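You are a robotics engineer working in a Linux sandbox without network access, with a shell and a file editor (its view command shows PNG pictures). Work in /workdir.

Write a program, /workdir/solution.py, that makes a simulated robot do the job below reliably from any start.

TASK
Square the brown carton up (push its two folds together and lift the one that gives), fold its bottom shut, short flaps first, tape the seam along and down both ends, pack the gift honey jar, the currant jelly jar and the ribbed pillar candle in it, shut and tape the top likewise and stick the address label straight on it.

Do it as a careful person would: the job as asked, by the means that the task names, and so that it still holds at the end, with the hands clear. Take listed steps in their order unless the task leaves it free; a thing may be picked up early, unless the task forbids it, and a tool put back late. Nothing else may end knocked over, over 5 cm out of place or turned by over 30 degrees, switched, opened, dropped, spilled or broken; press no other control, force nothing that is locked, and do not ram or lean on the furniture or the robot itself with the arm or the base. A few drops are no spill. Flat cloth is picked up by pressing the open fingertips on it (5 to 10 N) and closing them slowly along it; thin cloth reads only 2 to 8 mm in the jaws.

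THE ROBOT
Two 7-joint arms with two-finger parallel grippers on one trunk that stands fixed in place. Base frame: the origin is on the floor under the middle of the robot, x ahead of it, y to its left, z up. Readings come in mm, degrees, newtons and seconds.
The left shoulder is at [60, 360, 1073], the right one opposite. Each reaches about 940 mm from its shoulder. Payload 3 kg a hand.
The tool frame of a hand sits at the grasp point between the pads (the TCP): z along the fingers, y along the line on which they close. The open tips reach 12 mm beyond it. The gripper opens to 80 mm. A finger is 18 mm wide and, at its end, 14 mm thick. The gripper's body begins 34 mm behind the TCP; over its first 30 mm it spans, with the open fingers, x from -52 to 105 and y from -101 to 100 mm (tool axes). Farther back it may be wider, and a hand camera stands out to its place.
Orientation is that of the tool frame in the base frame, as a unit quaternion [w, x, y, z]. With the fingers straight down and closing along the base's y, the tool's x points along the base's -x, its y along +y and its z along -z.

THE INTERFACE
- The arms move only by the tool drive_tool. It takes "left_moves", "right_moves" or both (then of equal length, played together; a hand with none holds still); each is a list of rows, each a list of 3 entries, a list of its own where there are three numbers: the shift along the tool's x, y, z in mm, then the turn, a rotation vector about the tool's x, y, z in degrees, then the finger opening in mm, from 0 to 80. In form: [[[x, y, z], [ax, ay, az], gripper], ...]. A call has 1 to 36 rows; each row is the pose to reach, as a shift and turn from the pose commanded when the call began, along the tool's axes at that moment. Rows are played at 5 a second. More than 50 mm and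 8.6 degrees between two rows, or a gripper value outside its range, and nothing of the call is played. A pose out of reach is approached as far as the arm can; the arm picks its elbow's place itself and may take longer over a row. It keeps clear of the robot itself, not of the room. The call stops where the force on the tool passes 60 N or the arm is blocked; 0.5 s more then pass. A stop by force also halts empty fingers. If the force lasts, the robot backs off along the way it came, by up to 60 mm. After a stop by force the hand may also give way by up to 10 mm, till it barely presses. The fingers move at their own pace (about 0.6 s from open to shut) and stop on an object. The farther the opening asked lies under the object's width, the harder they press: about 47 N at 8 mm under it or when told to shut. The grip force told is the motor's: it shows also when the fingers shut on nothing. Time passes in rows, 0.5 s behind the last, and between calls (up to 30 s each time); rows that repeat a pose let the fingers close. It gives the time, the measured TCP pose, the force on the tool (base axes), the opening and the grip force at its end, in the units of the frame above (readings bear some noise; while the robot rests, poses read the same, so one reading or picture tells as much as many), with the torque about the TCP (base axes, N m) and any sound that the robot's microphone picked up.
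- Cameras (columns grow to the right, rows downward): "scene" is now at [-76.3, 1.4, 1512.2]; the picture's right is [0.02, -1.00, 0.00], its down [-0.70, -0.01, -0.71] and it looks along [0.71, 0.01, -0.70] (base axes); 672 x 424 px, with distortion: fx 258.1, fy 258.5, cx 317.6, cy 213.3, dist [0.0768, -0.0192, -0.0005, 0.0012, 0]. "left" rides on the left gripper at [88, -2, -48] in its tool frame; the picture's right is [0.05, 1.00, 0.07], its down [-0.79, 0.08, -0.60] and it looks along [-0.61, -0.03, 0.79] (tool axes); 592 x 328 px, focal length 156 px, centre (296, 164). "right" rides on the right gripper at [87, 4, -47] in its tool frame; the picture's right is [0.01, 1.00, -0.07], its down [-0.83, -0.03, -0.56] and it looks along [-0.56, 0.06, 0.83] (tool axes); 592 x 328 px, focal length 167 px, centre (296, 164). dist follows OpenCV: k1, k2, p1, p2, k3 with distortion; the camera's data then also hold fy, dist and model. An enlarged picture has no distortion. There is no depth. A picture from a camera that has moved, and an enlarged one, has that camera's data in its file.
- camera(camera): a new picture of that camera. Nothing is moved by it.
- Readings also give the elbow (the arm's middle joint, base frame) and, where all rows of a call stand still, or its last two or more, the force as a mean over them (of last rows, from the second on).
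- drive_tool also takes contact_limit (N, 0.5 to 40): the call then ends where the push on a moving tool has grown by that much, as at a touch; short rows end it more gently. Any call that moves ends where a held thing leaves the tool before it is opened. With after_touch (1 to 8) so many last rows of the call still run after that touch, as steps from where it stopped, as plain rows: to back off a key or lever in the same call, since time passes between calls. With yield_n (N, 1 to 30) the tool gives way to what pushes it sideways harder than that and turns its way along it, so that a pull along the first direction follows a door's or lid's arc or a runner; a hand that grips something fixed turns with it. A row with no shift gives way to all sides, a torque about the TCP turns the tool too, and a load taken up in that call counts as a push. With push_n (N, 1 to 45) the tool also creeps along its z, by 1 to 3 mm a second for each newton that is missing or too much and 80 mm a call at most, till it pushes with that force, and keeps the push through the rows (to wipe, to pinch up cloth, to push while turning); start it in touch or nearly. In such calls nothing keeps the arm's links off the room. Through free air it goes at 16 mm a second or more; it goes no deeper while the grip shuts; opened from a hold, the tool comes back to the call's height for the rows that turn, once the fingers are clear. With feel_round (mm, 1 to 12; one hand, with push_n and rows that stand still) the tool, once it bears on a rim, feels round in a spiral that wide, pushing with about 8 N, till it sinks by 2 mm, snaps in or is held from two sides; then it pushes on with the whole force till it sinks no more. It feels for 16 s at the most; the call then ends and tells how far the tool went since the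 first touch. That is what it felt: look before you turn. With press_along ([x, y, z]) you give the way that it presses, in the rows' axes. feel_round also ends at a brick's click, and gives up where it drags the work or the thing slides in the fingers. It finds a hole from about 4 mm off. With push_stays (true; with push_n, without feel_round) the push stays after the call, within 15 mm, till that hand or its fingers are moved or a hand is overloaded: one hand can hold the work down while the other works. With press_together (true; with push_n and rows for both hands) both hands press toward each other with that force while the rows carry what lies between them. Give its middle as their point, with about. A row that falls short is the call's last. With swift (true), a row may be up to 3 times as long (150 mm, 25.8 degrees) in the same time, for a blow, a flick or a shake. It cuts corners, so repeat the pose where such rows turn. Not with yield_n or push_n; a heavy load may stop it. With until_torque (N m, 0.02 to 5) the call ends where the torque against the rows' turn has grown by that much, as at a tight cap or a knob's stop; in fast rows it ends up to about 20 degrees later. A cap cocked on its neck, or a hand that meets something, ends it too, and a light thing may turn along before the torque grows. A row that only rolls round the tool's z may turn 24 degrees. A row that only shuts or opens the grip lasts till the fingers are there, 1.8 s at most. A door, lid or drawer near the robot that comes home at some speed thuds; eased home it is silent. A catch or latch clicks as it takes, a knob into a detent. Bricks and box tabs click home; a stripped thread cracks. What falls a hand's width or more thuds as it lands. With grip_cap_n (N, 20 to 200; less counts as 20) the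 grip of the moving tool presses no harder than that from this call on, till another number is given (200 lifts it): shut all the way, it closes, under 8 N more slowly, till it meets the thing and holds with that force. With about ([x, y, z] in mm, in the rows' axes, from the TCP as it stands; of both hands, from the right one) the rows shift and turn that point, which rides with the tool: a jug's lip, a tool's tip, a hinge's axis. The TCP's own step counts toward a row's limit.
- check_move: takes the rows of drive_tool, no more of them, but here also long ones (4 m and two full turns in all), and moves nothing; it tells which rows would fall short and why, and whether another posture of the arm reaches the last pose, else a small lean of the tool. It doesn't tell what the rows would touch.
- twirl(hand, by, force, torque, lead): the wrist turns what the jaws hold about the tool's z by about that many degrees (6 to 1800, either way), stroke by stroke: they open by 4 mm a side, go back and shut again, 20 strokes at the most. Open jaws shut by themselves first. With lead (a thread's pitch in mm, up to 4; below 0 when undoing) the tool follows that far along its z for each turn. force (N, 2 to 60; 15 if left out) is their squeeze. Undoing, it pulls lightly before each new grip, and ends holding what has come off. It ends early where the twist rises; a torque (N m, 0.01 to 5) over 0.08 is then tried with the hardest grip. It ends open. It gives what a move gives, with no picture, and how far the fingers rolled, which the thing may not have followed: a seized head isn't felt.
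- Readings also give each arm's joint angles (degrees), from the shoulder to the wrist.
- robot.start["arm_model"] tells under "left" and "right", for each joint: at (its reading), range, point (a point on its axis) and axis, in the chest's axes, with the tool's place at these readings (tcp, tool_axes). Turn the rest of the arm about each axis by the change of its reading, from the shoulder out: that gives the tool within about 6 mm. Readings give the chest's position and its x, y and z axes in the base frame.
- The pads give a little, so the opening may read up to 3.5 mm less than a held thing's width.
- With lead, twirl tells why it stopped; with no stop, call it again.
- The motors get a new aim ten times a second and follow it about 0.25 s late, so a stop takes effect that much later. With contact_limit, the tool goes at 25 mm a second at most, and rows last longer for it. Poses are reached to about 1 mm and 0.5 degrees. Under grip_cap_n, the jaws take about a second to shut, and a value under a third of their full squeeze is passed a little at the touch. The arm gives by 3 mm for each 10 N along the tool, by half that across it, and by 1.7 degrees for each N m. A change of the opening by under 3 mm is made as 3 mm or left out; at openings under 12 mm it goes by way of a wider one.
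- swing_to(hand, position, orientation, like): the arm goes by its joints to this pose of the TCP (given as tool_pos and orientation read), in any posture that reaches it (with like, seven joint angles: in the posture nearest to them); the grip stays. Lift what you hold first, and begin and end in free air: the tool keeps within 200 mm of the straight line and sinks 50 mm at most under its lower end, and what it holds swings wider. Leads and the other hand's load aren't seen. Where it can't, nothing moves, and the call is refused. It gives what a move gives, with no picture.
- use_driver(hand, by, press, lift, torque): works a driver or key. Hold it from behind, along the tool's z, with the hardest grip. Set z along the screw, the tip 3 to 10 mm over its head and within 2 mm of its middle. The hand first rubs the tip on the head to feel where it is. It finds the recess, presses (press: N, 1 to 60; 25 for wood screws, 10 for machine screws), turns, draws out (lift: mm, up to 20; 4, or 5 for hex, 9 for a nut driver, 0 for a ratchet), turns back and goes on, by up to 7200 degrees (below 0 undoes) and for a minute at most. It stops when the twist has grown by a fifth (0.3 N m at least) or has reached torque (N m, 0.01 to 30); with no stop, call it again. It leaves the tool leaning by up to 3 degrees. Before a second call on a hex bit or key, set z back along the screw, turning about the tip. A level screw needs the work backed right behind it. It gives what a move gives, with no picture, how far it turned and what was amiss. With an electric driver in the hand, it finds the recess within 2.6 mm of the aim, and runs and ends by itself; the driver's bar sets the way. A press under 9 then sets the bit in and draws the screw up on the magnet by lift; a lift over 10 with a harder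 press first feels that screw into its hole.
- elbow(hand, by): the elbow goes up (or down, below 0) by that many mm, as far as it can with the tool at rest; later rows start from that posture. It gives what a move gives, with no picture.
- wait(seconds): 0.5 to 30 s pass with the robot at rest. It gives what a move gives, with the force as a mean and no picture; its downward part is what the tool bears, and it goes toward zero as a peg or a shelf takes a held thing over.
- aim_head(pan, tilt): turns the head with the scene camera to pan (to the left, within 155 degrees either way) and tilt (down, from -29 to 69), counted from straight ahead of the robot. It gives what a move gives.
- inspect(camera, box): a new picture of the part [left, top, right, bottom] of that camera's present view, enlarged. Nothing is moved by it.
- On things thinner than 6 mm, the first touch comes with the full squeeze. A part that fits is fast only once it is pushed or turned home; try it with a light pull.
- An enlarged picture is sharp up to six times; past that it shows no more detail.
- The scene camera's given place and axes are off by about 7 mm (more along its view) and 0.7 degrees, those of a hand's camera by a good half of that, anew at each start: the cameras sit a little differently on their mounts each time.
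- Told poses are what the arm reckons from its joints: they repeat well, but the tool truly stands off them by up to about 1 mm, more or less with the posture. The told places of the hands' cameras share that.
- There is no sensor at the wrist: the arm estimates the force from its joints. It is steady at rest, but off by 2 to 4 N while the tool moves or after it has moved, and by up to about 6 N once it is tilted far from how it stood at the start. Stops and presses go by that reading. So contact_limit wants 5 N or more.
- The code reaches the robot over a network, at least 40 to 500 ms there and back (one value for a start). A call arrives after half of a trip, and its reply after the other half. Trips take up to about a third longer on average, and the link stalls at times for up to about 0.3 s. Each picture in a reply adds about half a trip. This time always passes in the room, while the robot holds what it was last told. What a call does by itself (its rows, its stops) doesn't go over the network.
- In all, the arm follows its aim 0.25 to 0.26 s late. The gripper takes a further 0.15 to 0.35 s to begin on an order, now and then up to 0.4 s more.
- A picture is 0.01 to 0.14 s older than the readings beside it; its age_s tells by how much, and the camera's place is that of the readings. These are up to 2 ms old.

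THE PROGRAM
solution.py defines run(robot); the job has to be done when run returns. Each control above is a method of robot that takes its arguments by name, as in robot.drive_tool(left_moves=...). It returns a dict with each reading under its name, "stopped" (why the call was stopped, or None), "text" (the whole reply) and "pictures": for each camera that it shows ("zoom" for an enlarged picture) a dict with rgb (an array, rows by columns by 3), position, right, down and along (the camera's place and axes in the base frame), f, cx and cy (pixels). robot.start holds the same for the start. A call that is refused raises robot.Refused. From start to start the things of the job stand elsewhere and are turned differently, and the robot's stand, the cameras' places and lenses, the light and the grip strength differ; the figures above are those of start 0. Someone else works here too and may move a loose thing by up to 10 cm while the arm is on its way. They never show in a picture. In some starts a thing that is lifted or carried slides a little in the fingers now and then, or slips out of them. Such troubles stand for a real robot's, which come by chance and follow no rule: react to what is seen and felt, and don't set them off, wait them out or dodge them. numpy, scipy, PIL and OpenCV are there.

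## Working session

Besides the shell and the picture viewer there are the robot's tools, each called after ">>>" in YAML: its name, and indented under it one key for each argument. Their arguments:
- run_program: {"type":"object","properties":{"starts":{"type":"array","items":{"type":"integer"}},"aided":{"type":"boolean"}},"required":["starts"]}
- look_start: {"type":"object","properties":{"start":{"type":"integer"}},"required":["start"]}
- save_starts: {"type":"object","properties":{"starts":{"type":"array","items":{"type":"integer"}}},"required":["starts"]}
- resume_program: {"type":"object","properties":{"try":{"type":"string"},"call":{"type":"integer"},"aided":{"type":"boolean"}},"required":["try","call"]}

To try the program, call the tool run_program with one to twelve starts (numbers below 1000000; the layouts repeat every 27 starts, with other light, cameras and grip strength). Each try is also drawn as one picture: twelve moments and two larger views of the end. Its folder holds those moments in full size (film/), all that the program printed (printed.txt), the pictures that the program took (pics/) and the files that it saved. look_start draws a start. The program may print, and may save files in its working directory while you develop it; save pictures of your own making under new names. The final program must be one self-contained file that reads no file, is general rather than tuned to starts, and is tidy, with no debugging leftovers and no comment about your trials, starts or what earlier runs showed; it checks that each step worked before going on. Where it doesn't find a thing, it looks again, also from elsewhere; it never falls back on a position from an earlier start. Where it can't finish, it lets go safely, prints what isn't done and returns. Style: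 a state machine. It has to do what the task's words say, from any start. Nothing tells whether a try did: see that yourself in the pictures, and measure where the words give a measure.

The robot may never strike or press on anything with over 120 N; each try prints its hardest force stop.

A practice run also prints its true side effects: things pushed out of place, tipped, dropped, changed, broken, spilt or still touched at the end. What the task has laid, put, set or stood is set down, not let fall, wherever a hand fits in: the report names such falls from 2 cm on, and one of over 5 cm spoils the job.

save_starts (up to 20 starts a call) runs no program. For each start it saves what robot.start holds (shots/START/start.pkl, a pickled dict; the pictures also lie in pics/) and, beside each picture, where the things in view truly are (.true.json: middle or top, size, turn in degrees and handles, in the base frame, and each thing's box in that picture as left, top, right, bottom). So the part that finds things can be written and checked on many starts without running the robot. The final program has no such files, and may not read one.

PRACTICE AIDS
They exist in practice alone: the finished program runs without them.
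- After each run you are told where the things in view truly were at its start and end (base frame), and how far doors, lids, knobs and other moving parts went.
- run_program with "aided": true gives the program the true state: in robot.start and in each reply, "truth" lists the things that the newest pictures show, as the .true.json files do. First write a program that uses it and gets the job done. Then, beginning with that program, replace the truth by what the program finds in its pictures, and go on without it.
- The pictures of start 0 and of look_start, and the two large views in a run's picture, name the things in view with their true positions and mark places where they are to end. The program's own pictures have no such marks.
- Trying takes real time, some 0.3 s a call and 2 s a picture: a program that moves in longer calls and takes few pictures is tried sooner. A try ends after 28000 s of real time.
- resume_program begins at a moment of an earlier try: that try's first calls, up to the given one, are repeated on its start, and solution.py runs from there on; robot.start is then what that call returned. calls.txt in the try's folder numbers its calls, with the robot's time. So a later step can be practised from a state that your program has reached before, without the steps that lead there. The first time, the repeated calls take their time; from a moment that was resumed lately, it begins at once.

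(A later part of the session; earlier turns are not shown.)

```bash
cd /workdir/dev && cat src/50_scripts.py src/55_tape.py src/57_label.py
```

```text
# ---------------------------------------------------------------- the hands on the carton
# A script is a dict of named parts; a part is a list of (left pose, right pose), None holding still.

def lanes(script):
    """The paths of the two hands through a whole script, side by side."""
    pairs = [pair for part in script.values() for pair in part]
    paths = {}
    for hand, poses in zip(HANDS, zip(*pairs)):
        last = next((pose for pose in poses if pose), None)
        if last:
            paths[hand] = [last := pose or last for pose in poses]
    return paths


def lefts(poses):
    return [(pose, None) for pose in poses]


def rights(poses):
    return [(None, pose) for pose in poses]


def only(hand, poses):
    return lefts(poses) if hand == "left" else rights(poses)


def pusher(point, out, lean, side, gap=80.0, pitch=0.0):
    """An open hand outside a flap, its inner finger on a point.

    The hand leans outward by lean and is turned about out by pitch; side picks where its camera is.
    """
    R = turn(out, pitch) @ axes(leaning(out, lean), y=out * side)
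    corner = FINGER_HALF_WIDTH * min(1.0, abs(pitch) / 10) * -np.sign(R[2, 0])
    return Pose.touching(point, R, (corner, -side * (gap / 2 + FINGER_THICKNESS), FINGER_END), gap)


def square_script(flat, lying):
    """The left finger stops the left fold; the right hand takes the right fold, lifts it and leans it over.

    Of flat and lying, c is the middle of the wall that rests on the table.
    """
    def stop(box, ahead, tilt):
        point = box.at(ahead - 110, 0, 18 * sin(tilt))
        return Pose.touching(point, axes(leaning(-box.u, tilt), x=-box.u), (-FINGER_HALF_WIDTH, 0, FINGER_END), 40)

    def hook(box, along, height, tilt):
        return Pose.touching(box.at(along, 0, height), axes(leaning(box.u, tilt), y=-box.u), (0, -40, FINGER_END), 80)

    def opening(angle):
        share = np.interp(angle, [30, 100], [0, 1])
        box = Box(flat.c + (lying.c - flat.c) * share, flat.yaw + (lying.yaw - flat.yaw) * share)
        squeeze = np.interp(angle, [10, 40], [5.5, 1.5])
        height = np.interp(angle, [2, 30, 60, 90], [3.9, 1, -1, -4]) + 160 * sin(angle)
        return (stop(box, squeeze - max(0, 5 - 81 * cos(angle) / sin(angle)), np.interp(angle, [30, 70], [8, 33])),
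                hook(box, 110 + 160 * cos(angle) - squeeze, height, np.interp(angle, [30, 70], [9, 5.7])))

    def over(angle, height):
        return hook(lying, 108.5 + 160 * cos(min(angle, 128)), 160 * sin(angle) - 1 + height, 5.7)

    last = opening(108)[0]
    over_folds = [(stop(flat, -15, 8).up(lift), hook(flat, 282, 9.5 + lift, 9)) for lift in (110, 25, 0.2)]
    return {"approach": over_folds[:2],
            "land": over_folds[2:],
            "squeeze": [(stop(flat, 4, 8), hook(flat, 265, 9.5, 9))],
            "give": [opening(angle) for angle in (5, 10, 15, 20, 30)],
            "open": [opening(angle) for angle in (40, 50, 60, 70, 80, 90, 100, 108)],
            "clear": lefts([last.by(10 * Z - 30 * lying.u), last.by(200 * Z - 100 * lying.u)]),
            "lean": rights([over(angle, -4) for angle in (113, 120, 127, 133)]),
            "crease": rights([over(141, -4)]),
            "leave": rights([over(angle, 0) for angle in (130, 120, 110, 100, 90)] + [over(90, 30), over(90, 80)])}


def stand_script(lying, upright, slant):
    """The right hand pinches the upper bottom flap of the lying tube and stands the tube up by it."""
    edge = lying.at(163 * cos(lying.corner), 0, 2 + 163 * sin(lying.corner)) - lying.v * 130
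    grasp = Pose(edge + lying.v * 12, axes(heading(lying.yaw + 90 + slant), y=Z), 0)
    end = upright.at(26, 81.5, 120)

    def raised(share):
        angle = 90 * share
        p = grasp.p + (end - grasp.p) * share
        p[2] = lying.c[2] + 248 * sin(angle) + 165 * cos(angle) + np.interp(share, [0, 0.2, 1], [10, 45, 30])
        return Pose(p, turn(Z, (upright.yaw - lying.yaw) * share) @ turn(lying.u, -angle) @ grasp.R, 0)

    back, down = -grasp.R[:, 2], replace(raised(1), p=end)
    return {"approach": rights([grasp.by(back * 70 + Z * 60).jaws(44), grasp.by(back * 45).jaws(44)]),
            "reach": rights([grasp.jaws(44)]),
            "raise": rights([raised(share) for share in np.linspace(0, 1, 13)[1:]]),
            "set down": rights([down]),
            "leave": rights([down.up(60).jaws(30)])}


def spread_script(found, box, for_packing):
    """Bends the right long flap out, so that a hand fits in; for packing also the left and the near one.

    The left hand pinches its flap, draws the carton from where it is found to box, and holds it for the right hand.
    Then the right hand holds it for the left.
    """
    def pinch(box):
        return Pose(box.on_flap(LEFT, 0, 70, CARD / 2, -45), axes(-Z, x=-box.u), 0)

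    def right(angle):
        return Pose.touching(box.on_flap(RIGHT, angle, 62, 0, 45), axes(-Z, x=-box.v),
                             (FINGER_HALF_WIDTH, 0, FINGER_END), 0)

    def left(angle):
        return Pose.touching(box.on_flap(LEFT, angle, 60, 0, -45), axes(-Z, x=-box.u), (0, -22, FINGER_END), 44)

    def near(angle):
        return Pose.touching(box.on_flap(NEAR, angle, 66, 0, 62), axes(-Z, x=-box.u),
                             (FINGER_HALF_WIDTH, 0, FINGER_END), 0)

    script = {"approach": [(pinch(found).up(55).jaws(44), right(10).by(Z * 60 - box.v * 110))],
              "straddle": lefts([pinch(found).jaws(44)]),
              "draw": lefts([pinch(found).up(4), pinch(box).up(4), pinch(box).up(-2)]),
              "enter": rights([right(10).up(45), right(10)]),
              "bend right": rights([right(-angle) for angle in range(0, 121, 15)]),
              "off right": rights([right(-90), right(-60), right(-40)])}
    if not for_packing:
        return {**script, "leave": [(pinch(box).up(60).jaws(44), right(-40).up(80))]}
    anchor = Pose.touching(box.at(30, -HALF_WIDTH, LONG_HINGE[1] + 1), axes(leaning(-box.v, 28), x=-box.v),
                           (FINGER_HALF_WIDTH, 0, FINGER_END), 60)
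    return {**script,
            "anchor": rights([anchor.up(25), anchor.up(-3)]),
            "bend left": lefts([left(-angle) for angle in np.linspace(0, 100, 8)]),
            "off left": lefts([left(-80), left(-55), left(-35), left(-35).up(65), near(26).up(45), near(26)]),
            "bend near": lefts([near(angle) for angle in (0, -20, -42)]),
            "leave": lefts([near(-15), near(10)]) + [(near(10).up(70), anchor.by(Z * 110 - box.v * 40))]}


def short_flaps_script(found, box, first, flared, furthest):
    """Creases the short flaps inward: the left hand the near one, the right hand the far one.

    While the hand named first does so, the other one pinches its own flap, which it has drawn to its place in box.
    Then the first holds the carton down by the edge of its wall.
    """
    second = "right" if first == "left" else "left"
    side = {"left": NEAR, "right": FAR}

    def pinch(box):
        right = -heading(box.yaw + box.corner)
        return Pose(box.on_flap(side[second], 0, 70, CARD / 2, -12), axes(leaning(right, 32 * side[second][0]), x=right), 0)

    def sheared(share):
        corner = found.corner + (90 - found.corner) * share
        yaw, held = box.yaw + 90 - corner, side[second][0] * SHORT_HINGE[0]
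        return Box(box.at(held) - heading(yaw) * held, yaw, corner)

    def push(hand, angle, reach, gap=80, lean=12):
        shape = sheared(min(1, angle / 45) if hand == first else 1)
        point, out = shape.on_flap(side[hand], angle, reach, aside=-12), shape.out(side[hand])
        return pusher(point, out, lean, 1, gap) if hand == "left" else pusher(point, out, 0, -1, gap, 8)

    def behind(hand):
        return push(hand, 0, 62, 0, 0).by(box.out(side[hand]) * (50 if flared and hand == "left" else 18))

    def crease(hand):
        return only(hand, [push(hand, 0, 62, 0, 0), push(hand, 15, 60, 20, 4), push(hand, 30, 58, 50)] + [
            push(hand, angle, reach) for angle, reach in ((45, 55), (60, 52), (75, 48), (90, 48), (furthest, 48))])

    def off(hand):
        return [push(hand, 80, 48), push(hand, 60, 48), push(hand, 40, 50)]

    def pair(of_first, of_second):
        return (of_first, of_second) if first == "left" else (of_second, of_first)

    anchor = push(first, 90, 10, lean=4)
    return {"approach": [pair(behind(first).by(Z * 70 + box.out(side[first]) * 15), pinch(found).up(55).jaws(44))],
            "straddle": only(second, [pinch(found).jaws(44)]),
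            "draw": only(second, [pinch(found).up(4), pinch(box).up(4), pinch(box).up(-2)]),
            "behind first": only(first, [behind(first)]),
            "crease first": crease(first),
            "anchor": only(first, off(first) + [anchor.up(30), anchor.up(-3)]),
            "behind second": only(second, [pinch(box).up(40).jaws(16), behind(second).up(45), behind(second)]),
            "crease second": crease(second),
            "leave": only(second, off(second)) + [pair(anchor.up(120), off(second)[-1].up(80))]}


def long_flaps_script(box, flaps, sides, pitch):
    """Folds the long flaps over the short ones, which the right hand keeps down, since creases spring back.

    One hand or the other holds the carton all the time; the left ends holding both long flaps.
    """
    def scooping(wall, side, aside, pitch, spread):
        """The flap lies between the jaws of a leaning hand, whose outer finger lifts it and folds it over."""
        out = box.out(wall)
        R = turn(out, pitch) @ axes(leaning(out, 33), y=out * side)

        def pose(angle, reach, gap, corner=0.0):
            spot = (-FINGER_HALF_WIDTH * np.sign(round(R[2, 0], 3)), side * (gap / 2 + corner), FINGER_END)
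            return Pose.touching(box.on_flap(wall, angle, reach, aside=aside), R, spot, gap)

        lifting = [pose(angle, FLAP, 80).by(R[:, 2] * 28) for angle in np.linspace(spread - 5, -33, 4) if spread < -28]
        poses = lifting + [pose(-15, 56, 70), pose(0, 58, 60), pose(20, 58, 44), pose(40, 55, 40), pose(57, 54, 40),
                           pose(72, 40, 30, FINGER_THICKNESS), pose(90, 40, 0, FINGER_THICKNESS)]
        first = poses[0].by(out * (32 if lifting else 6))
        return [first.up(70), first], poses + [poses[-1].up(-5)]

    def fork(angle, gap, lift=0.0):
        point = box.on_flap(LEFT, angle, 62, aside=-85) - box.v * gap / 2
        return Pose.touching(point, axes(leaning(-box.u, 8), x=-box.u), (0, 0, FINGER_END), gap).up(lift + 1.2)

    behind_left, left = scooping(LEFT, sides[0], -55, -pitch, flaps[2])
    behind_right, right = scooping(RIGHT, sides[1], 60, 0, flaps[3])
    keeper = Pose(box.at(0, -73.5, LONG_HINGE[1] + FINGER_END), axes(-Z, x=-box.v), 80)
    return {
        "approach": [(behind_left[0], keeper.up(110)), (behind_left[1], keeper.up(60))],
        "keep": rights([keeper.up(-2)]),
        "fold left": lefts(left),
        "behind right": rights([keeper.by(Z * 45 - box.v * 45)] + behind_right),
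        "fold right": rights(right),
        "release": lefts([left[-1].by(Z * 70 + box.v * 40), fork(12, 60, 50)]),
        "fork": lefts([fork(12, 60), fork(30, 60), fork(45, 50), fork(60, 36), fork(75, 36), fork(90, 36),
                       fork(90, 36, -6)]),
        "leave": rights([right[-1].by(Z * 80 - box.v * 40), right[-1].by(Z * 150 - box.v * 130)])}


def flip_script(box, goal, dips, kind):
    """The right hand pinches the near end of a long flap that the carton stands on, and rolls the carton over.

    Its inner finger has to push the short flap beside it inward, so the left hand holds the carton down.
    """
    def facing(share):
        u, dip = heading(box.yaw + (goal.yaw - box.yaw) * share), np.interp(share, [0, 1], dips)
        return axes(u * cos(dip) - Z * sin(dip), x=Z) @ turn(Z, -180 * share)

    along, across, table = 8 - HALF_LENGTH, HALF_WIDTH - CARD / 2, box.c[2] - ON_FLAPS
    grasp = Pose(box.at(along, across, 42 - ON_FLAPS), facing(0), 0)
    end = Pose(goal.at(along, -across, ON_FLAPS - 42), facing(1), 0)
    corners = np.array([box.at(a * HALF_LENGTH, b * HALF_WIDTH, up) - grasp.p
                        for a in (-1, 1) for b in (-1, 1) for up in (-ON_FLAPS, LID)]) @ grasp.R

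    def rolled(share):
        around = corners @ facing(share).T
        p = box.c + (goal.c - box.c) * share - around.mean(0)
        p[2] = table + max(25 - around[:, 2].min(), np.interp(share, [0, 0.3], [65, 150]))
        return Pose(p, facing(share), 0)

    brace = brace_pose(box, kind)
    beside = brace.up(130).by(box.v * 200 - box.u * 60)
    return {"approach": [(beside, grasp.by(Z * 100 - box.u * 50 - box.v * 130).jaws(24)), (None, grasp.by(-box.u * 32).jaws(24)),
                         *lefts([brace.up(40), brace.up(6)])],
            "brace": lefts([brace.up(-3)]),
            "reach": rights([grasp.jaws(24)]),
            "clear": lefts([brace.up(40), beside]),
            "roll": rights([rolled(share) for share in np.linspace(0, 1, 13)]),
            "set down": rights([end.up(25), end]),
            "leave": rights([end.by(-goal.u * 36).jaws(24), end.by(Z * 150 - goal.u * 40).jaws(24)])}


def carry_script(hand, start, end, lift):
    """A hand takes a thing from above at start, and carries it to end, lift over the table."""
    return {"approach": only(hand, [start.by(-start.R[:, 2] * 40 + Z * 80).jaws(80), start.up(60).jaws(80)]),
            "reach": only(hand, [start.up(30).jaws(66), start.jaws(66)]),
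            "lift": only(hand, [start.up(15)]),
            "carry": only(hand, [start.up(lift), end.up(start.p[2] + lift - end.p[2])]),
            "lower": only(hand, [end.up(14)]),
            "leave": only(hand, [end.up(40).jaws(62)])}


def nudged(flat, wall, offset, travel):
    """Where the flat carton ends when its far (LEFT) or right (FAR) edge is pushed, offset from the middle."""
    angle = math.degrees(travel * offset / 110 ** 2)
    middle = flat.at(80) - turn(Z, angle / 2) @ Box(flat.c, flat.yaw).out(wall) * travel
    return Box(middle - heading(flat.yaw + angle) * 80, flat.yaw + angle, flat.corner)


def flat_edge(flat, wall, offset):
    out = Box(flat.c, flat.yaw).out(wall)
    return flat.at(80, 0, 2) + out * (191 if wall[0] else 132) + np.cross(Z, out) * offset


def nudge_script(flat, wall, offset, travel):
    """The open right hand leans over the flat carton and draws it along by an edge."""
    def fingers(travel, gap=0.0):
        box = replace(nudged(flat, wall, offset, travel), corner=90)
        out = box.out(wall)
        point = flat_edge(box, wall, offset) + out * gap
        return Pose.touching(point, axes(leaning(-out, 15 if wall[0] else 28), x=out), (-FINGER_HALF_WIDTH, 0, FINGER_END), 80)

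    return {"approach": rights([fingers(0, 16).by(Z * 110 - X * 30), fingers(0, 16).up(16)]),
            "push": rights([fingers(0, 16)] + [fingers(travel * share, 3) for share in np.linspace(0, 1, 6)]),
            "leave": rights([fingers(travel, 8).up(15), fingers(travel, 0).up(110)])}


def showing_script(aside):
    """Both hands show their open fingers to the head camera, near to it and far from it."""
    def showing(*place):
        away = heading(azimuth(place))
        return Pose(vec(*place) + Y * aside, axes(leaning(away, 15), x=-away), 80)

    return {"show": [(showing(450, 160, 1130), showing(450, -260, 1130)), (showing(650, 120, 890), showing(650, -400, 890))]}


# ---------------------------------------------------------------- the tape gun
# Its axes: x from the handle to the roller, y toward the roll, z up as it lies.

ROLLER = vec(139, -54, 0)
ROLLER_RADIUS = 12.0
GUN_GRASP = vec(-55, -18, 0)
GUN_TO_TOOL = np.diag([-1.0, 1.0, -1.0])
GUN_BALLS = np.array([[*GUN_TO_TOOL @ (vec(x, y, 0) - GUN_GRASP), radius]
                      for x, y, radius in ((-135, -18, 22), (-95, -18, 22), (37, 8, 58), (105, -35, 35))])
TAPE_DOWN = 52.0


def gun_pose(roller, travel, pitch):
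    """The right hand that holds the gun's roller at a point, its handle pitched ahead from upright."""
    x = -Z * cos(pitch) - travel * sin(pitch)
    y = -travel * cos(pitch) + Z * sin(pitch)
    gun = np.column_stack([x, y, np.cross(x, y)])
    return Pose(roller + gun @ (GUN_GRASP - ROLLER), gun @ GUN_TO_TOOL, 0)


def brace_pose(box, kind):
    """The left hand pressing on the far long flap, clear of the gun's way."""
    point = box.at(-20, 56, LID)
    if kind == 0:
        return Pose.touching(point, axes(leaning(box.v, 28), x=box.v), (FINGER_HALF_WIDTH, 0, FINGER_END), 50)
    return pusher(point, box.v, 30, kind, 40)


def tape_script(box, grasp, fork, kind, first):
    """The gun is taken at grasp, run from the far end wall over the lid to the near one, and laid back."""
    def gun(along, up, pitch, across=0.0):
        return gun_pose(box.at(along, across, LID + up), -box.u, pitch)
    end = HALF_LENGTH + ROLLER_RADIUS
    brace = brace_pose(box, kind)
    lifted = grasp.up(130)
    aside = gun(40, 60, 15, -230)
    return {"approach": [(fork, lifted.jaws(64)), (None, grasp.up(45).jaws(64))],
            "reach": rights([grasp.jaws(64)]),
            "lift": rights([grasp.up(40), lifted]),
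            "ready": rights([aside, gun(end + 30, 50, first, -60), gun(end + 30, -TAPE_DOWN, first)]),
            "start": rights([gun(end, -TAPE_DOWN, first), gun(end, 12, first), gun(70, 12, 2)]),
            "change": lefts([fork.up(45), fork.up(60).by(box.v * 90), brace.up(45), brace]),
            "finish": rights([gun(0, 12, 15), gun(-60, 12, 38), gun(-end, 12, 55), gun(-end, -TAPE_DOWN, 55),
                              gun(-end, -TAPE_DOWN, 30), gun(-end - 35, -TAPE_DOWN, 30)]),
            "back": rights([gun(-end - 35, 60, 35), gun(-60, 70, 25, -130), aside, lifted]),
            "lay": rights([grasp.up(15)])}


class TapeRun:
    """One pass of the gun's roller up the far end wall, along the seam and down the near end wall.

    Places are those of the roller's axle: along u from the carton's middle, and up from its lid.
    The push of the roller is read after each stretch and corrected in the next.
    """
    PUSH, WALL_PUSH, HOLD = 12.0, 8.0, 27.0
    TWIST = math.radians(2.6e-3)
    ROUNDING = 4.0
    edge = HALF_LENGTH - ROUNDING

    def __init__(self, bot, box, start):
        self.bot, self.box = bot, box
        self.first = math.degrees(math.asin(start.R[:, 0] @ -box.u))
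        self.origin = box.at(up=LID)
        self.grasp_error = 0.0
        self.along = 0.0
        self.tare = bot.force("right")

    def roller(self):
        pose = self.bot.pose("right")
        return pose.p + pose.R @ GUN_TO_TOOL @ (ROLLER - GUN_GRASP + X * self.grasp_error)

    def pose(self, along, up, pitch, facing=0.0, push=0.0):
        """The pose that pushes the roller on a face whose normal leans from upright toward u by facing."""
        roller = self.origin + self.box.u * along + Z * up
        pose = gun_pose(roller, -self.box.u, pitch)
        pose = pose.by(pose.R[:, 0] * self.grasp_error)
        force, lever = -push * self.normal(facing), roller - pose.p
        return pose.by(0.2 * force + self.TWIST * np.cross(np.cross(lever, force), lever))

    def normal(self, facing):
        return Z * cos(facing) + self.box.u * sin(facing)

    def pitch_at(self, along):
        return np.interp(along, [-self.edge, -60, 0, 70, self.edge], [55, 38, 15, 2, self.first])

    def press(self, places, facing, push=PUSH):
        """Rolls through places (along, up, pitch) on one face, then corrects where that face is."""
        self.bot.go("right", *(self.pose(*place, facing, push) for place in places), step=10, hold=2)
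        normal = self.normal(facing)
        felt = (self.bot.force("right") - self.tare) @ normal
        give = norm(self.pose(*places[-1], facing, 1).p - self.pose(*places[-1]).p)
        self.origin = self.origin - normal * np.clip(0.7 * (push - felt) * min(give, 0.8), -3, 5)
        return felt

    def find_wall(self, side):
        """Feels for the far (1) or near (-1) end wall."""
        out = self.box.u * side
        if not self.bot.touch("right", -out * 55):
            raise Trouble("the gun's roller finds no end wall")
        self.origin = self.origin + out * ((self.roller() - self.origin) @ out - HALF_LENGTH - ROLLER_RADIUS)
        self.bot.bear("left", self.HOLD)

    def climb(self):
        self.find_wall(1)
        wall, radius = HALF_LENGTH + ROLLER_RADIUS, ROLLER_RADIUS + self.ROUNDING
        for up in (-TAPE_DOWN, -30, -8):
            self.press([(wall, up, self.first)], 90, self.WALL_PUSH)
        corner = [self.pose(self.edge + radius * sin(facing), radius * cos(facing) - self.ROUNDING, self.first,
                            facing, 7) for facing in (90, 75, 60, 45, 30, 15)]
        self.bot.go("right", *corner, step=10)

    def find_lid(self):
        self.along = self.edge - 5
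        for _ in range(3):
            if abs(self.press([(self.along, ROLLER_RADIUS, self.pitch_at(self.along))], 0) - self.PUSH) < 4:
                break

    def roll_to(self, along):
        count = math.ceil((self.along - along) / 32)
        for self.along in np.linspace(self.along, along, count + 1):
            self.press([(self.along, ROLLER_RADIUS, self.pitch_at(self.along))], 0)

    def descend(self):
        wall = -HALF_LENGTH - ROLLER_RADIUS
        self.bot.go("right", self.pose(-self.edge, ROLLER_RADIUS, 55, 0, self.PUSH), self.pose(wall + 5, 10, 55, 0, 7),
                    self.pose(wall - 4, 2, 55, 0, 3), self.pose(wall - 7, -9, 55), step=6, hold=2)
        self.find_wall(-1)
        for up in (-10, -30, -TAPE_DOWN):
            self.press([(wall, up, 55)], -90, self.WALL_PUSH)

    def cut(self):
        """Tips the handle up till the blade parts the tape. Tells whether that was heard."""
        wall = -HALF_LENGTH - ROLLER_RADIUS
        for pitch in (48, 43, 39, 35, 31):
            self.bot.go("right", self.pose(wall - max(0, 43 - pitch) * 0.45, -TAPE_DOWN, pitch, -90, 7), hold=2)
            if parted := "snap" in self.bot.now["text"]:
                break
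        self.bot.go("right", self.pose(wall - 35, -TAPE_DOWN, pitch), step=10)
        return parted


# ---------------------------------------------------------------- the label
# Its place is given as a Box: its middle, and the way from its free end to the end that rests on the feeder.

OVERHANG, PINCHED = 28.5, 15.0


def label_place(box):
    return Box(box.at(-5, 38, LID), box.yaw)


def shove_script(box, travel):
    """The open left hand pushes the shut carton to the right by its left wall."""
    def fingers(travel):
        return Pose.touching(box.at(0, HALF_WIDTH - travel, LID - 28), axes(-Z, x=box.v), (-FINGER_HALF_WIDTH, 0, FINGER_END), 80)

    return {"approach": lefts([fingers(-12).up(60)]),
            "push": lefts([fingers(-12), fingers(travel)]),
            "leave": lefts([fingers(travel - 10), fingers(travel - 10).up(70)])}


def label_script(label, place):
    """The left hand, pointing down and ahead, peels the label off its feeder and brings it down on its place."""
    def pinch(label):
        R = axes(label.u * cos(40) - Z * sin(40), x=label.v)
        return Pose.touching(label.at(OVERHANG - LABEL_HALF_LENGTH), R, (0, 0, FINGER_END + OVERHANG - PINCHED), 0)

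    take, lay = pinch(label).up(5), pinch(place)
    laid = lay.by(place.u * 3 + Z * 17)
    return {"approach": lefts([take.by(Z * 80 - label.u * 45).jaws(50), take.by(-label.u * 40).jaws(50)]),
            "reach": lefts([take.jaws(50)]),
            "peel": lefts([take.by(Z * 50 + label.u * 16), take.by(Z * 120 + label.u * 16)]),
            "carry": lefts([lay.by(place.u * 34 + Z * 100)]),
            "lay": lefts([lay.by(place.u * ahead + Z * up) for ahead, up in ((34, 70), (18, 52), (7, 32))] + [laid]),
            "let go": lefts([laid.by(-place.u * 35).jaws(10)]),
            "leave": lefts([laid.by(Z * 30 - place.u * 80 + place.v * 90).jaws(10), laid.by(Z * 100 - place.u * 90 + place.v * 220).jaws(10)])}


def dab_script(place, lean):
    """The right hand presses the label on, place by place, from its far end to the near one."""
    def finger(along):
        R = axes(leaning(place.u, lean), x=place.u)
        return Pose.touching(place.at(along), R, (FINGER_HALF_WIDTH, 0, FINGER_END), 24)

    return {"approach": rights([finger(44).by(Z * 90 + place.u * 30), finger(44).up(12)]),
            "dabs": rights([finger(along) for along in (44, 14, -14, -44)])}
```

```bash
cd /workdir/dev && cat src/60_job.py
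```

```text
# ---------------------------------------------------------------- the job

SIDES = ((1, 1), (-1, 1), (1, -1), (-1, -1))
IN_CARTON = {HONEY: (47, -8, 180), JELLY: (-52, -8, 0), CANDLE: (-3, 42, -90)}
FLAT_HEIGHT = 13.2
TRIES, VISITS = 3, 16


def require(condition, complaint):
    if not condition:
        raise Trouble(complaint)


class Job:
    """The state machine. Each state does one step, checks it and names the next state."""

    AGAIN = {"clear_way": "survey", "nudge": "survey", "square": "survey", "stand_up": "find_carton",
             "fetch_gun": "fold_long", "tape": "fold_long", "take_label": "make_room", "stick_label": "make_room"}

    def __init__(self, robot):
        self.bot = Bot(robot)
        self.eyes = Eyes(self.bot)
        self.troubles, self.visits = Counter(), Counter()
        self.undone = ["squaring the carton", "taping its bottom", "packing", "taping its top", "labelling"]
        self.unpacked = list(GOODS)
        self.goods = {}
        self.held = None

    def run(self):
        state = "prepare"
        while state != "end":
            state = self.step(state)
        print("Not done: " + ", ".join(self.undone) if self.undone else "The parcel is ready.")

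    def step(self, state):
        self.visits[state] += 1
        try:
            require(self.visits[state] <= VISITS, "the work does not get on")
            return getattr(self, state)()
        except Trouble as trouble:
            print(f"Trouble in {state}: {trouble}")
            self.troubles[state, len(self.undone), len(self.unpacked)] += 1
            if self.back_off() and self.tries(state) < TRIES:
                return self.AGAIN.get(state, state)
            return "end"

    def tries(self, state):
        return self.troubles[state, len(self.undone), len(self.unpacked)]

    @property
    def bottom_shut(self):
        return "taping its bottom" not in self.undone

    # ------------------------------------------------------------ helpers of several states

    def back_off(self):
        """Puts back what is held, and takes the hands away from the work. Tells whether that went well."""
        bot = self.bot
        for _ in range(TRIES):
            try:
                if self.held:
                    self.put_back()
                for hand in HANDS:
                    bot.settle(hand)
                    if bot.aim[hand].gap < 3:
                        bot.jaws(hand, min(80, bot.gap(hand) + 16))
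                bot.move(**{hand: [bot.aim[hand].up(np.clip(bot.floor + 230 - bot.aim[hand].p[2], 0, 130))]
                            for hand in HANDS}, step=15)
                bot.park()
                return True
            except Trouble as trouble:
                print(f"Trouble in backing off: {trouble}")
        return False

    def put_back(self):
        (hand, way), self.held = self.held, None
        self.bot.go(hand, *way, step=25, hold=2)
        self.set_down(hand, 60)

    def set_down(self, hand, depth):
        require(self.bot.touch(hand, -Z * depth), "nothing is felt under the thing to set down")
        self.held = None
        self.bot.jaws(hand, min(80, self.bot.gap(hand) + 18))

    def see(self, *flaps, doubts=(8, 8, 8, 8)):
        """Finds the upright carton anew, and gives the angles of its upper flaps, which are expected near flaps."""
        self.box, self.flaps = self.eyes.upright_carton(self.box, flaps or self.flaps, doubts)
        return self.flaps

    def find_goods(self):
        """Looks where the goods stand now; one that is hidden is taken to be where it was last seen."""
        middle = vec(BENCH[0], self.label.c[1] + 90, self.eyes.table)
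        view = self.eyes.look(middle, (220, 340), height=35)
        for good in self.unpacked:
            with suppress(Trouble):
                self.goods[good] = self.eyes.good(view, good, middle, (240, 340))
            require(good in self.goods, f"the {good.name} is not to be seen")

    def others(self, good):
        return [place for other, place in self.goods.items() if other is not good]

    def grips(self, hand, good, yaws):
        """The poses in which a hand can take a good without touching its neighbours."""
        place = self.goods[good]
        posts = np.vstack([self.layout.fixtures, goods_posts(self.others(good))])
        inward = heading(azimuth(SHOULDERS[hand] - place[:2]))
        tilt = turn(np.cross(Z, inward), np.interp(stretch(hand, place), [740, 850], [0, 30]))
        poses = [Pose(place + Z * good.grip, tilt @ axes(-Z, x=heading(yaw)), 66) for yaw in yaws]
        return [(yaw, pose.jaws(0)) for yaw, pose in zip(yaws, poses) if room(hand_balls({"grip": lefts([pose])}), posts).min() > 4]

    def carry(self, good, goal, scripts):
        """Takes a good to its goal by one of the scripts, unless it has been moved meanwhile. Tells whether it did."""
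        bot = self.bot
        script = bot.begin(scripts)
        (hand, _), = lanes(script).items()
        bot.both(script["approach"], hold=1)
        was = self.goods[good]
        now = self.eyes.good_below(hand, good, was, 125, self.others(good))
        if norm(now - was) > 14:
            self.goods[good] = now
            bot.park()
            return False
        bot.gently(script["reach"], 8)
        bot.jaws(hand, 0, grip_cap_n=28)
        require(abs(bot.gap(hand) - 2 * good.radius) < 7, f"the {good.name} is not in the jaws")
        self.held = hand, [bot.aim[hand].up(height) for height in (190, 25)]
        bot.both(script["lift"], step=10, hold=1)
        bot.both(script["carry"], step=25)
        bot.both(script["lower"], step=20, hold=2)
        require(bot.gap(hand) > good.radius, f"the {good.name} has left the jaws")
        self.set_down(hand, 45)
        self.part_with(hand, good, goal, script["leave"])
        bot.shift(hand, Z * 130)
        bot.park()
        return True

    def part_with(self, hand, good, place, leave):
        """Takes the open hand off a good, and strips the good off on the ground if it comes up with a finger."""
        down = self.bot.aim[hand]
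        for deeper in (3, 7, 12, 16):
            self.bot.go(hand, down.up(-deeper), step=5, contact_limit=12)
            self.bot.both(leave, step=12, hold=2)
            with suppress(Trouble):
                self.eyes.good_below(hand, good, place, 18)
                self.goods[good] = place
                return
        raise Trouble(f"the {good.name} does not stand where it was set down")

    def move_aside(self, good, balls, handy):
        """Stands a good on bare table clear of some balls; where handy, within the right hand's reach."""
        place, edge = self.goods[good], self.layout.edge
        view = self.eyes.look(vec(edge.c[0] + 150, 230, self.eyes.table), (180, 330))
        places = [p for p in self.eyes.bare_places(view, edge, vec(edge.c[0], -80, 0))
                  if stretch("left", p) < 740 and all(norm(p - other) > 85 for other in self.goods.values())]
        places = [p for p, spare in zip(places, room(balls, goods_posts(places))) if spare > 22]
        require(places, f"there is no room for the {good.name}")
        goal = min(places, key=lambda p: max(740, stretch("right", p)) + 0.05 * norm(p - place))
        require(not handy or stretch("right", goal) < stretch("right", place) - 10, f"the {good.name} is out of reach")
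        self.carry(good, goal, [carry_script("left", grip, grip.by(goal - place), 100)
                                for _, grip in self.grips("left", good, (180, 150, 210, 120, 90, 240, 0))])

    # ------------------------------------------------------------ states: getting ready

    def prepare(self):
        """Shows the fingers to the cameras, to learn how these sit."""
        bot, eyes, sightings = self.bot, self.eyes, []
        for pair in bot.begin([showing_script(20 * self.tries("prepare"))])["show"]:
            bot.both([pair], hold=2)
            sightings += eyes.sight_fingers("scene", "left") + eyes.sight_fingers("scene", "right")
        require(eyes.calibrate("scene", sightings) >= 5, "the head camera does not make out the fingers")
        for hand in HANDS:
            eyes.calibrate(hand, eyes.sight_fingers(hand, hand))
        bot.park()
        return "feel_table"

    def feel_table(self):
        bot, eyes = self.bot, self.eyes
        over = Pose(eyes.flat_carton(eyes.overview()).at(80, 0, 70), axes(-Z, y=heading(70)), 80)
        bot.both(bot.begin([{"down": rights([over.up(110), over])}])["down"], hold=2)
        require(bot.touch("right", -Z * 100), "the table is not felt")
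        eyes.table = bot.pose("right").p[2] - FINGER_END - FLAT_HEIGHT
        bot.floor = eyes.table + 60
        bot.shift("right", Z * 120)
        bot.park()
        return "survey"

    def survey(self):
        """Finds all things, and what has to be moved before the carton can be opened."""
        eyes = self.eyes
        view = eyes.overview()
        self.flat = eyes.lying_carton(eyes.flat_carton(view))
        self.label = eyes.label(view)
        self.gun = eyes.gun(view, BENCH, BENCH_HALF, 2.5)
        self.layout = Layout(eyes.table_edge(view, self.flat), self.label, self.gun)
        self.find_goods()
        self.opening = next((opening for opening in islice(self.layout.openings(self.flat), 25)
                             if self.bot.plan([lanes(opening.nudge or square_script(self.flat, opening.lying))]).margin > 2), None)
        require(self.opening, "there is no room to open the carton")
        self.needed = np.vstack([self.opening.balls, self.layout.work_balls])
        self.in_way = [good for good, spare in zip(self.goods, room(self.needed, goods_posts(self.goods.values()))) if spare < 12]
        return "clear_way" if self.in_way else "nudge" if self.opening.nudge else "square"

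    def clear_way(self):
        self.move_aside(min(self.in_way, key=lambda good: stretch("left", self.goods[good])), self.needed, False)
        return "survey"

    def approach_flat(self, script):
        """Brings the hands over the flat carton. Tells whether that still lies as it did."""
        self.bot.both(self.bot.begin([script])["approach"][:1], hold=1)
        now = self.eyes.lying_carton(self.flat)
        require(max(norm(now.at(along) - self.flat.at(along)) for along in (-110, 270)) < 6, "the carton has been moved")
        self.bot.both(script["approach"][1:], hold=2)

    def nudge(self):
        bot, script = self.bot, self.opening.nudge
        self.approach_flat(script)
        bot.gently(script["push"], 14)
        bot.both(script["leave"], step=20)
        bot.park()
        return "survey"

    # ------------------------------------------------------------ states: the carton

    def square(self):
        bot, lying = self.bot, self.opening.lying
        script = square_script(self.flat, lying)
        self.approach_flat(script)
        bot.both(script["land"], step=8, hold=1)
        bot.both(script["squeeze"], step=5, hold=2)
        bot.both(script["give"], step=12, hold=1)
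        bot.both(script["open"], step=12, hold=1)
        bot.both(script["clear"])
        bot.both(script["lean"], step=10)
        bot.both(script["crease"], step=3, contact_limit=14)
        bot.both(script["leave"], step=10)
        bot.park()
        self.lying = self.eyes.lying_carton(replace(lying, corner=80), (15, 15, 6, 12))
        require(self.lying.corner > 55, "the carton has not opened")
        return "stand_up"

    def stand_up(self):
        bot = self.bot
        self.box = Box(self.layout.spot + Z * ON_FLAPS, WORK_YAW)
        script = bot.begin([stand_script(self.lying, self.box, slant) for slant in (20, 30, 12)])
        bot.both(script["approach"])
        bot.gently(script["reach"], 8)
        bot.jaws("right", 0, grip_cap_n=25)
        bot.both(script["raise"], hold=2)
        bot.both(script["set down"], step=6, hold=1)
        bot.jaws("right", 30)
        bot.both(script["leave"])
        bot.park()
        self.box = replace(self.box, corner=self.lying.corner, c=self.box.at(-HALF_WIDTH * cos(self.lying.corner)))
        self.see(0, 0, 0, 0, doubts=(3, 3, 3, 3))
        self.undone.remove("squaring the carton")
        return "spread"

    def spread(self):
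        bot, found = self.bot, self.box
        self.box = Box(vec(*self.layout.spot[:2], found.c[2]), WORK_YAW + 90 - found.corner, found.corner)
        script = bot.begin([spread_script(found, self.box, self.bottom_shut)])
        bot.both(script["approach"])
        bot.gently(script["straddle"], 8)
        bot.jaws("left", 0, grip_cap_n=25)
        bot.both(script["draw"], step=10, hold=2)
        bot.bear("left", 14)
        bot.both(script["enter"], step=25)
        bot.gently(script["bend right"])
        bot.both(script["off right"], step=20)
        if self.bottom_shut:
            bot.both(script["anchor"], step=15, hold=2)
            bot.bear("right", 30)
        bot.jaws("left", 44)
        if self.bottom_shut:
            bot.gently(script["bend left"])
            bot.both(script["off left"], step=20)
            bot.gently(script["bend near"])
        bot.both(script["leave"], step=25)
        bot.park()
        _, _, left, right = self.see(*((-18, 0, -54, -66) if self.bottom_shut else (0, 0, 0, -66)))
        require(right < -45 and (left < -40 or not self.bottom_shut), "the long flaps have not stayed open")
        return "pack" if self.bottom_shut else "fold_short"

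    def fold_short(self):
        bot, found = self.bot, self.box
        goals = [Box(vec(*self.layout.spot[:2], found.c[2]), WORK_YAW + more) for more in (0, -4)]
        first, second = HANDS if found.corner > 90 else HANDS[::-1]
        scripts = [short_flaps_script(found, goal, first, self.bottom_shut, 106 if self.bottom_shut else 112) for goal in goals]
        script = bot.begin(scripts)
        self.box = goals[scripts.index(script)]
        bot.both(script["approach"])
        bot.gently(script["straddle"], 8)
        bot.jaws(second, 0, grip_cap_n=25)
        bot.both(script["draw"], step=10, hold=2)
        bot.bear(second, 16)
        bot.both(script["behind first"], step=25)
        bot.gently(script["crease first"], 30)
        bot.both(script["anchor"], step=15, hold=2)
        bot.bear(first, 26)
        bot.jaws(second, 16)
        bot.both(script["behind second"], step=25)
        bot.gently(script["crease second"])
        bot.both(script["leave"], step=20)
        bot.park()
        near, far, _, _ = self.see(57, 57, *self.flaps[2:])
        require(min(near, far) > 40, "the short flaps have not stayed folded")
        return "fold_long"

    def fold_long(self):
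        bot = self.bot
        script = bot.begin([long_flaps_script(self.box, self.flaps, sides, pitch) for pitch in (0, 15) for sides in SIDES])
        bot.both(script["approach"], step=30)
        bot.gently(script["keep"])
        bot.bear("right", 26)
        bot.gently(script["fold left"])
        bot.bear("left", 22)
        bot.both(script["behind right"], step=25)
        bot.gently(script["fold right"])
        bot.bear("right", 18)
        bot.both(script["release"], step=20)
        bot.gently(script["fork"])
        bot.bear("left", 18)
        bot.both(script["leave"], step=30)
        bot.park("right")
        require(min(self.see(90, 90, 90, 90, doubts=(0.5, 0.5, 3, 3))) > 80, "the long flaps are not held shut")
        return "fetch_gun"

    def turn_over(self):
        bot, box, spot = self.bot, self.box, self.layout.spot
        goals = [Box(spot + vec(0, aside, ON_BOTTOM), yaw) for aside, yaw in ((-20, -20), (-40, -14))]
        scripts = [flip_script(box, goal, (16, 0), kind) for goal in goals for kind in (0, 1, -1)]
        script = bot.begin(scripts)
        bot.both(script["approach"], step=30)
        bot.both(script["brace"], step=4, hold=2)
        bot.bear("left", 30)
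        bot.both(script["reach"], step=5, hold=2)
        bot.jaws("right", 0, grip_cap_n=25)
        bot.both(script["clear"], step=25, hold=1)
        bot.both(script["roll"], step=20, hold=1)
        bot.both(script["set down"], step=8, hold=2)
        bot.jaws("right", 24)
        bot.both(script["leave"], step=12, hold=1)
        bot.park()
        self.box = goals[scripts.index(script) // 3]
        self.see(4, 0, 0, 0)
        return "spread"

    # ------------------------------------------------------------ states: tape

    def fetch_gun(self):
        bot, eyes = self.bot, self.eyes
        rough = eyes.gun(eyes.overview(), BENCH, BENCH_HALF, 2.5)
        self.gun = gun = eyes.gun(eyes.look(rough.at(-35, 0, 40), 140), rough.c, 200, 1)
        grasp = Pose(gun.at(*GUN_GRASP[:2], 28), turn(Z, gun.yaw) @ GUN_TO_TOOL, 0)
        self.taping = script = bot.begin([tape_script(self.box, grasp, bot.aim["left"], kind, first)
                                          for first in (0, 6) for kind in (0, 1, -1)], staying=["left"], loads={"right": GUN_BALLS})
        bot.go("right", script["approach"][0][1], hold=1)
        now = eyes.gun(eyes.look(gun.at(-35, 0, 40), 200, "right"), gun.c, 280, 1)
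        if norm(now.c - gun.c) > 12:
            bot.park("right")
            return "fetch_gun"
        bot.both(script["approach"][1:])
        bot.gently(script["reach"], 10)
        bot.jaws("right", 0, grip_cap_n=200)
        require(abs(bot.gap("right") - 21) < 5, "the gun's handle is not in the jaws")
        self.held = "right", [pose for _, pose in script["back"][-2:] + script["lay"]]
        bot.both(script["lift"], step=20)
        bot.both(script["ready"], step=30, hold=2)
        bot.bear("left", 26)
        return "tape"

    def tape(self):
        bot, script = self.bot, self.taping
        run = TapeRun(bot, self.box, script["start"][0][1])
        run.climb()
        run.find_lid()
        run.roll_to(70)
        bot.both(script["change"][:-1], step=20, hold=1)
        bot.settle("left")
        bot.go("left", script["change"][-1][0].up(-3), step=8, hold=2)
        bot.bear("left", run.HOLD)
        run.roll_to(-92)
        run.descend()
        run.cut()
        bot.both(script["back"], step=30)
        bot.both(script["lay"], step=20, hold=2)
        self.set_down("right", 30)
        bot.move(left=[bot.aim["left"].up(70)], right=[bot.aim["right"].up(110)], step=20)
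        bot.park()
        require(min(self.see(90, 90, 88, 88, doubts=(0.5, 0.5, 5, 5))) > 78, "the tape does not hold the flaps")
        if self.bottom_shut:
            self.undone.remove("taping its top")
            return "make_room"
        self.undone.remove("taping its bottom")
        return "turn_over"

    # ------------------------------------------------------------ states: goods and label

    def pack(self):
        self.find_goods()
        good, box = self.unpacked[0], self.box
        along, across, camera = IN_CARTON[good]
        place, scripts = box.at(along, across, 2 * CARD - ON_BOTTOM), []
        for hand in sorted(HANDS, key=lambda hand: max(stretch(hand, place), stretch(hand, self.goods[good]))):
            if stretch(hand, self.goods[good]) < 770:
                scripts += [carry_script(hand, grip, Pose(place + Z * good.grip, turn(Z, box.yaw + camera - yaw) @ grip.R, 0), 190)
                            for yaw, grip in self.grips(hand, good, box.yaw + camera + vec(0, 45, -45, 90, -90, 180))]
        if self.bot.plan([lanes(script) for script in scripts]).margin < 2:
            self.move_aside(good, card_balls(slabs(box, self.flaps, [90] * 4)) + vec(0, 0, -40, 25), True)
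        elif self.carry(good, place, scripts):
            self.unpacked.remove(good)
            self.see()
        if self.unpacked:
            return "pack"
        self.undone.remove("packing")
        return "fold_short"

    def make_room(self):
        """Pushes the parcel aside if it stands where the hand has to go for the label."""
        bot, box = self.bot, self.box
        self.label = self.eyes.label(self.eyes.overview())
        script = label_script(self.label, label_place(box))
        hand = hand_balls({part: script[part] for part in ("approach", "reach")})
        travel = next(travel for travel in range(0, 500, 10)
                      if clearance(card_balls(slabs(replace(box, c=box.at(0, -travel)), [90] * 4, [90] * 4)), hand) > 12)
        if travel == 0:
            return "take_label"
        script = bot.begin([shove_script(box, travel + 10)])
        bot.both(script["approach"])
        bot.gently(script["push"], 16)
        bot.both(script["leave"], step=20)
        bot.park()
        self.box = replace(box, c=box.at(0, -travel - 10))
        self.see()
        return "make_room"

    def take_label(self):
        bot = self.bot
        self.labelling = script = bot.begin([label_script(self.label, label_place(self.box))])
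        bot.both(script["approach"], step=25)
        bot.gently(script["reach"], 8)
        bot.jaws("left", 0, grip_cap_n=25)
        bot.both(script["peel"], step=6, hold=1)
        return "stick_label"

    def stick_label(self):
        bot, script, place = self.bot, self.labelling, label_place(self.box)
        bot.both(script["carry"], step=20, hold=2)
        bot.both(script["lay"], step=8, hold=2)
        dabbing = bot.begin([{"hold": lefts([bot.aim["left"]]), **dab_script(place, lean)} for lean in (15, 5, 25)], staying=["left"])
        bot.both(dabbing["approach"], step=25)
        for i, (_, dab) in enumerate(dabbing["dabs"]):
            bot.go("right", bot.aim["right"].up(10), dab.up(10), step=10, hold=1)
            require(bot.touch("right", -Z * 25), "the lid is not felt under the label")
            bot.bear("right", 14)
            if i == 0:
                bot.jaws("left", 10)
                bot.both(script["let go"], step=6)
                bot.both(script["leave"], step=25)
                bot.park("left")
        bot.shift("right", Z * 80, step=20)
        bot.park()
        self.undone.remove("labelling")
        return "end"


def run(robot):
    Job(robot).run()
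```

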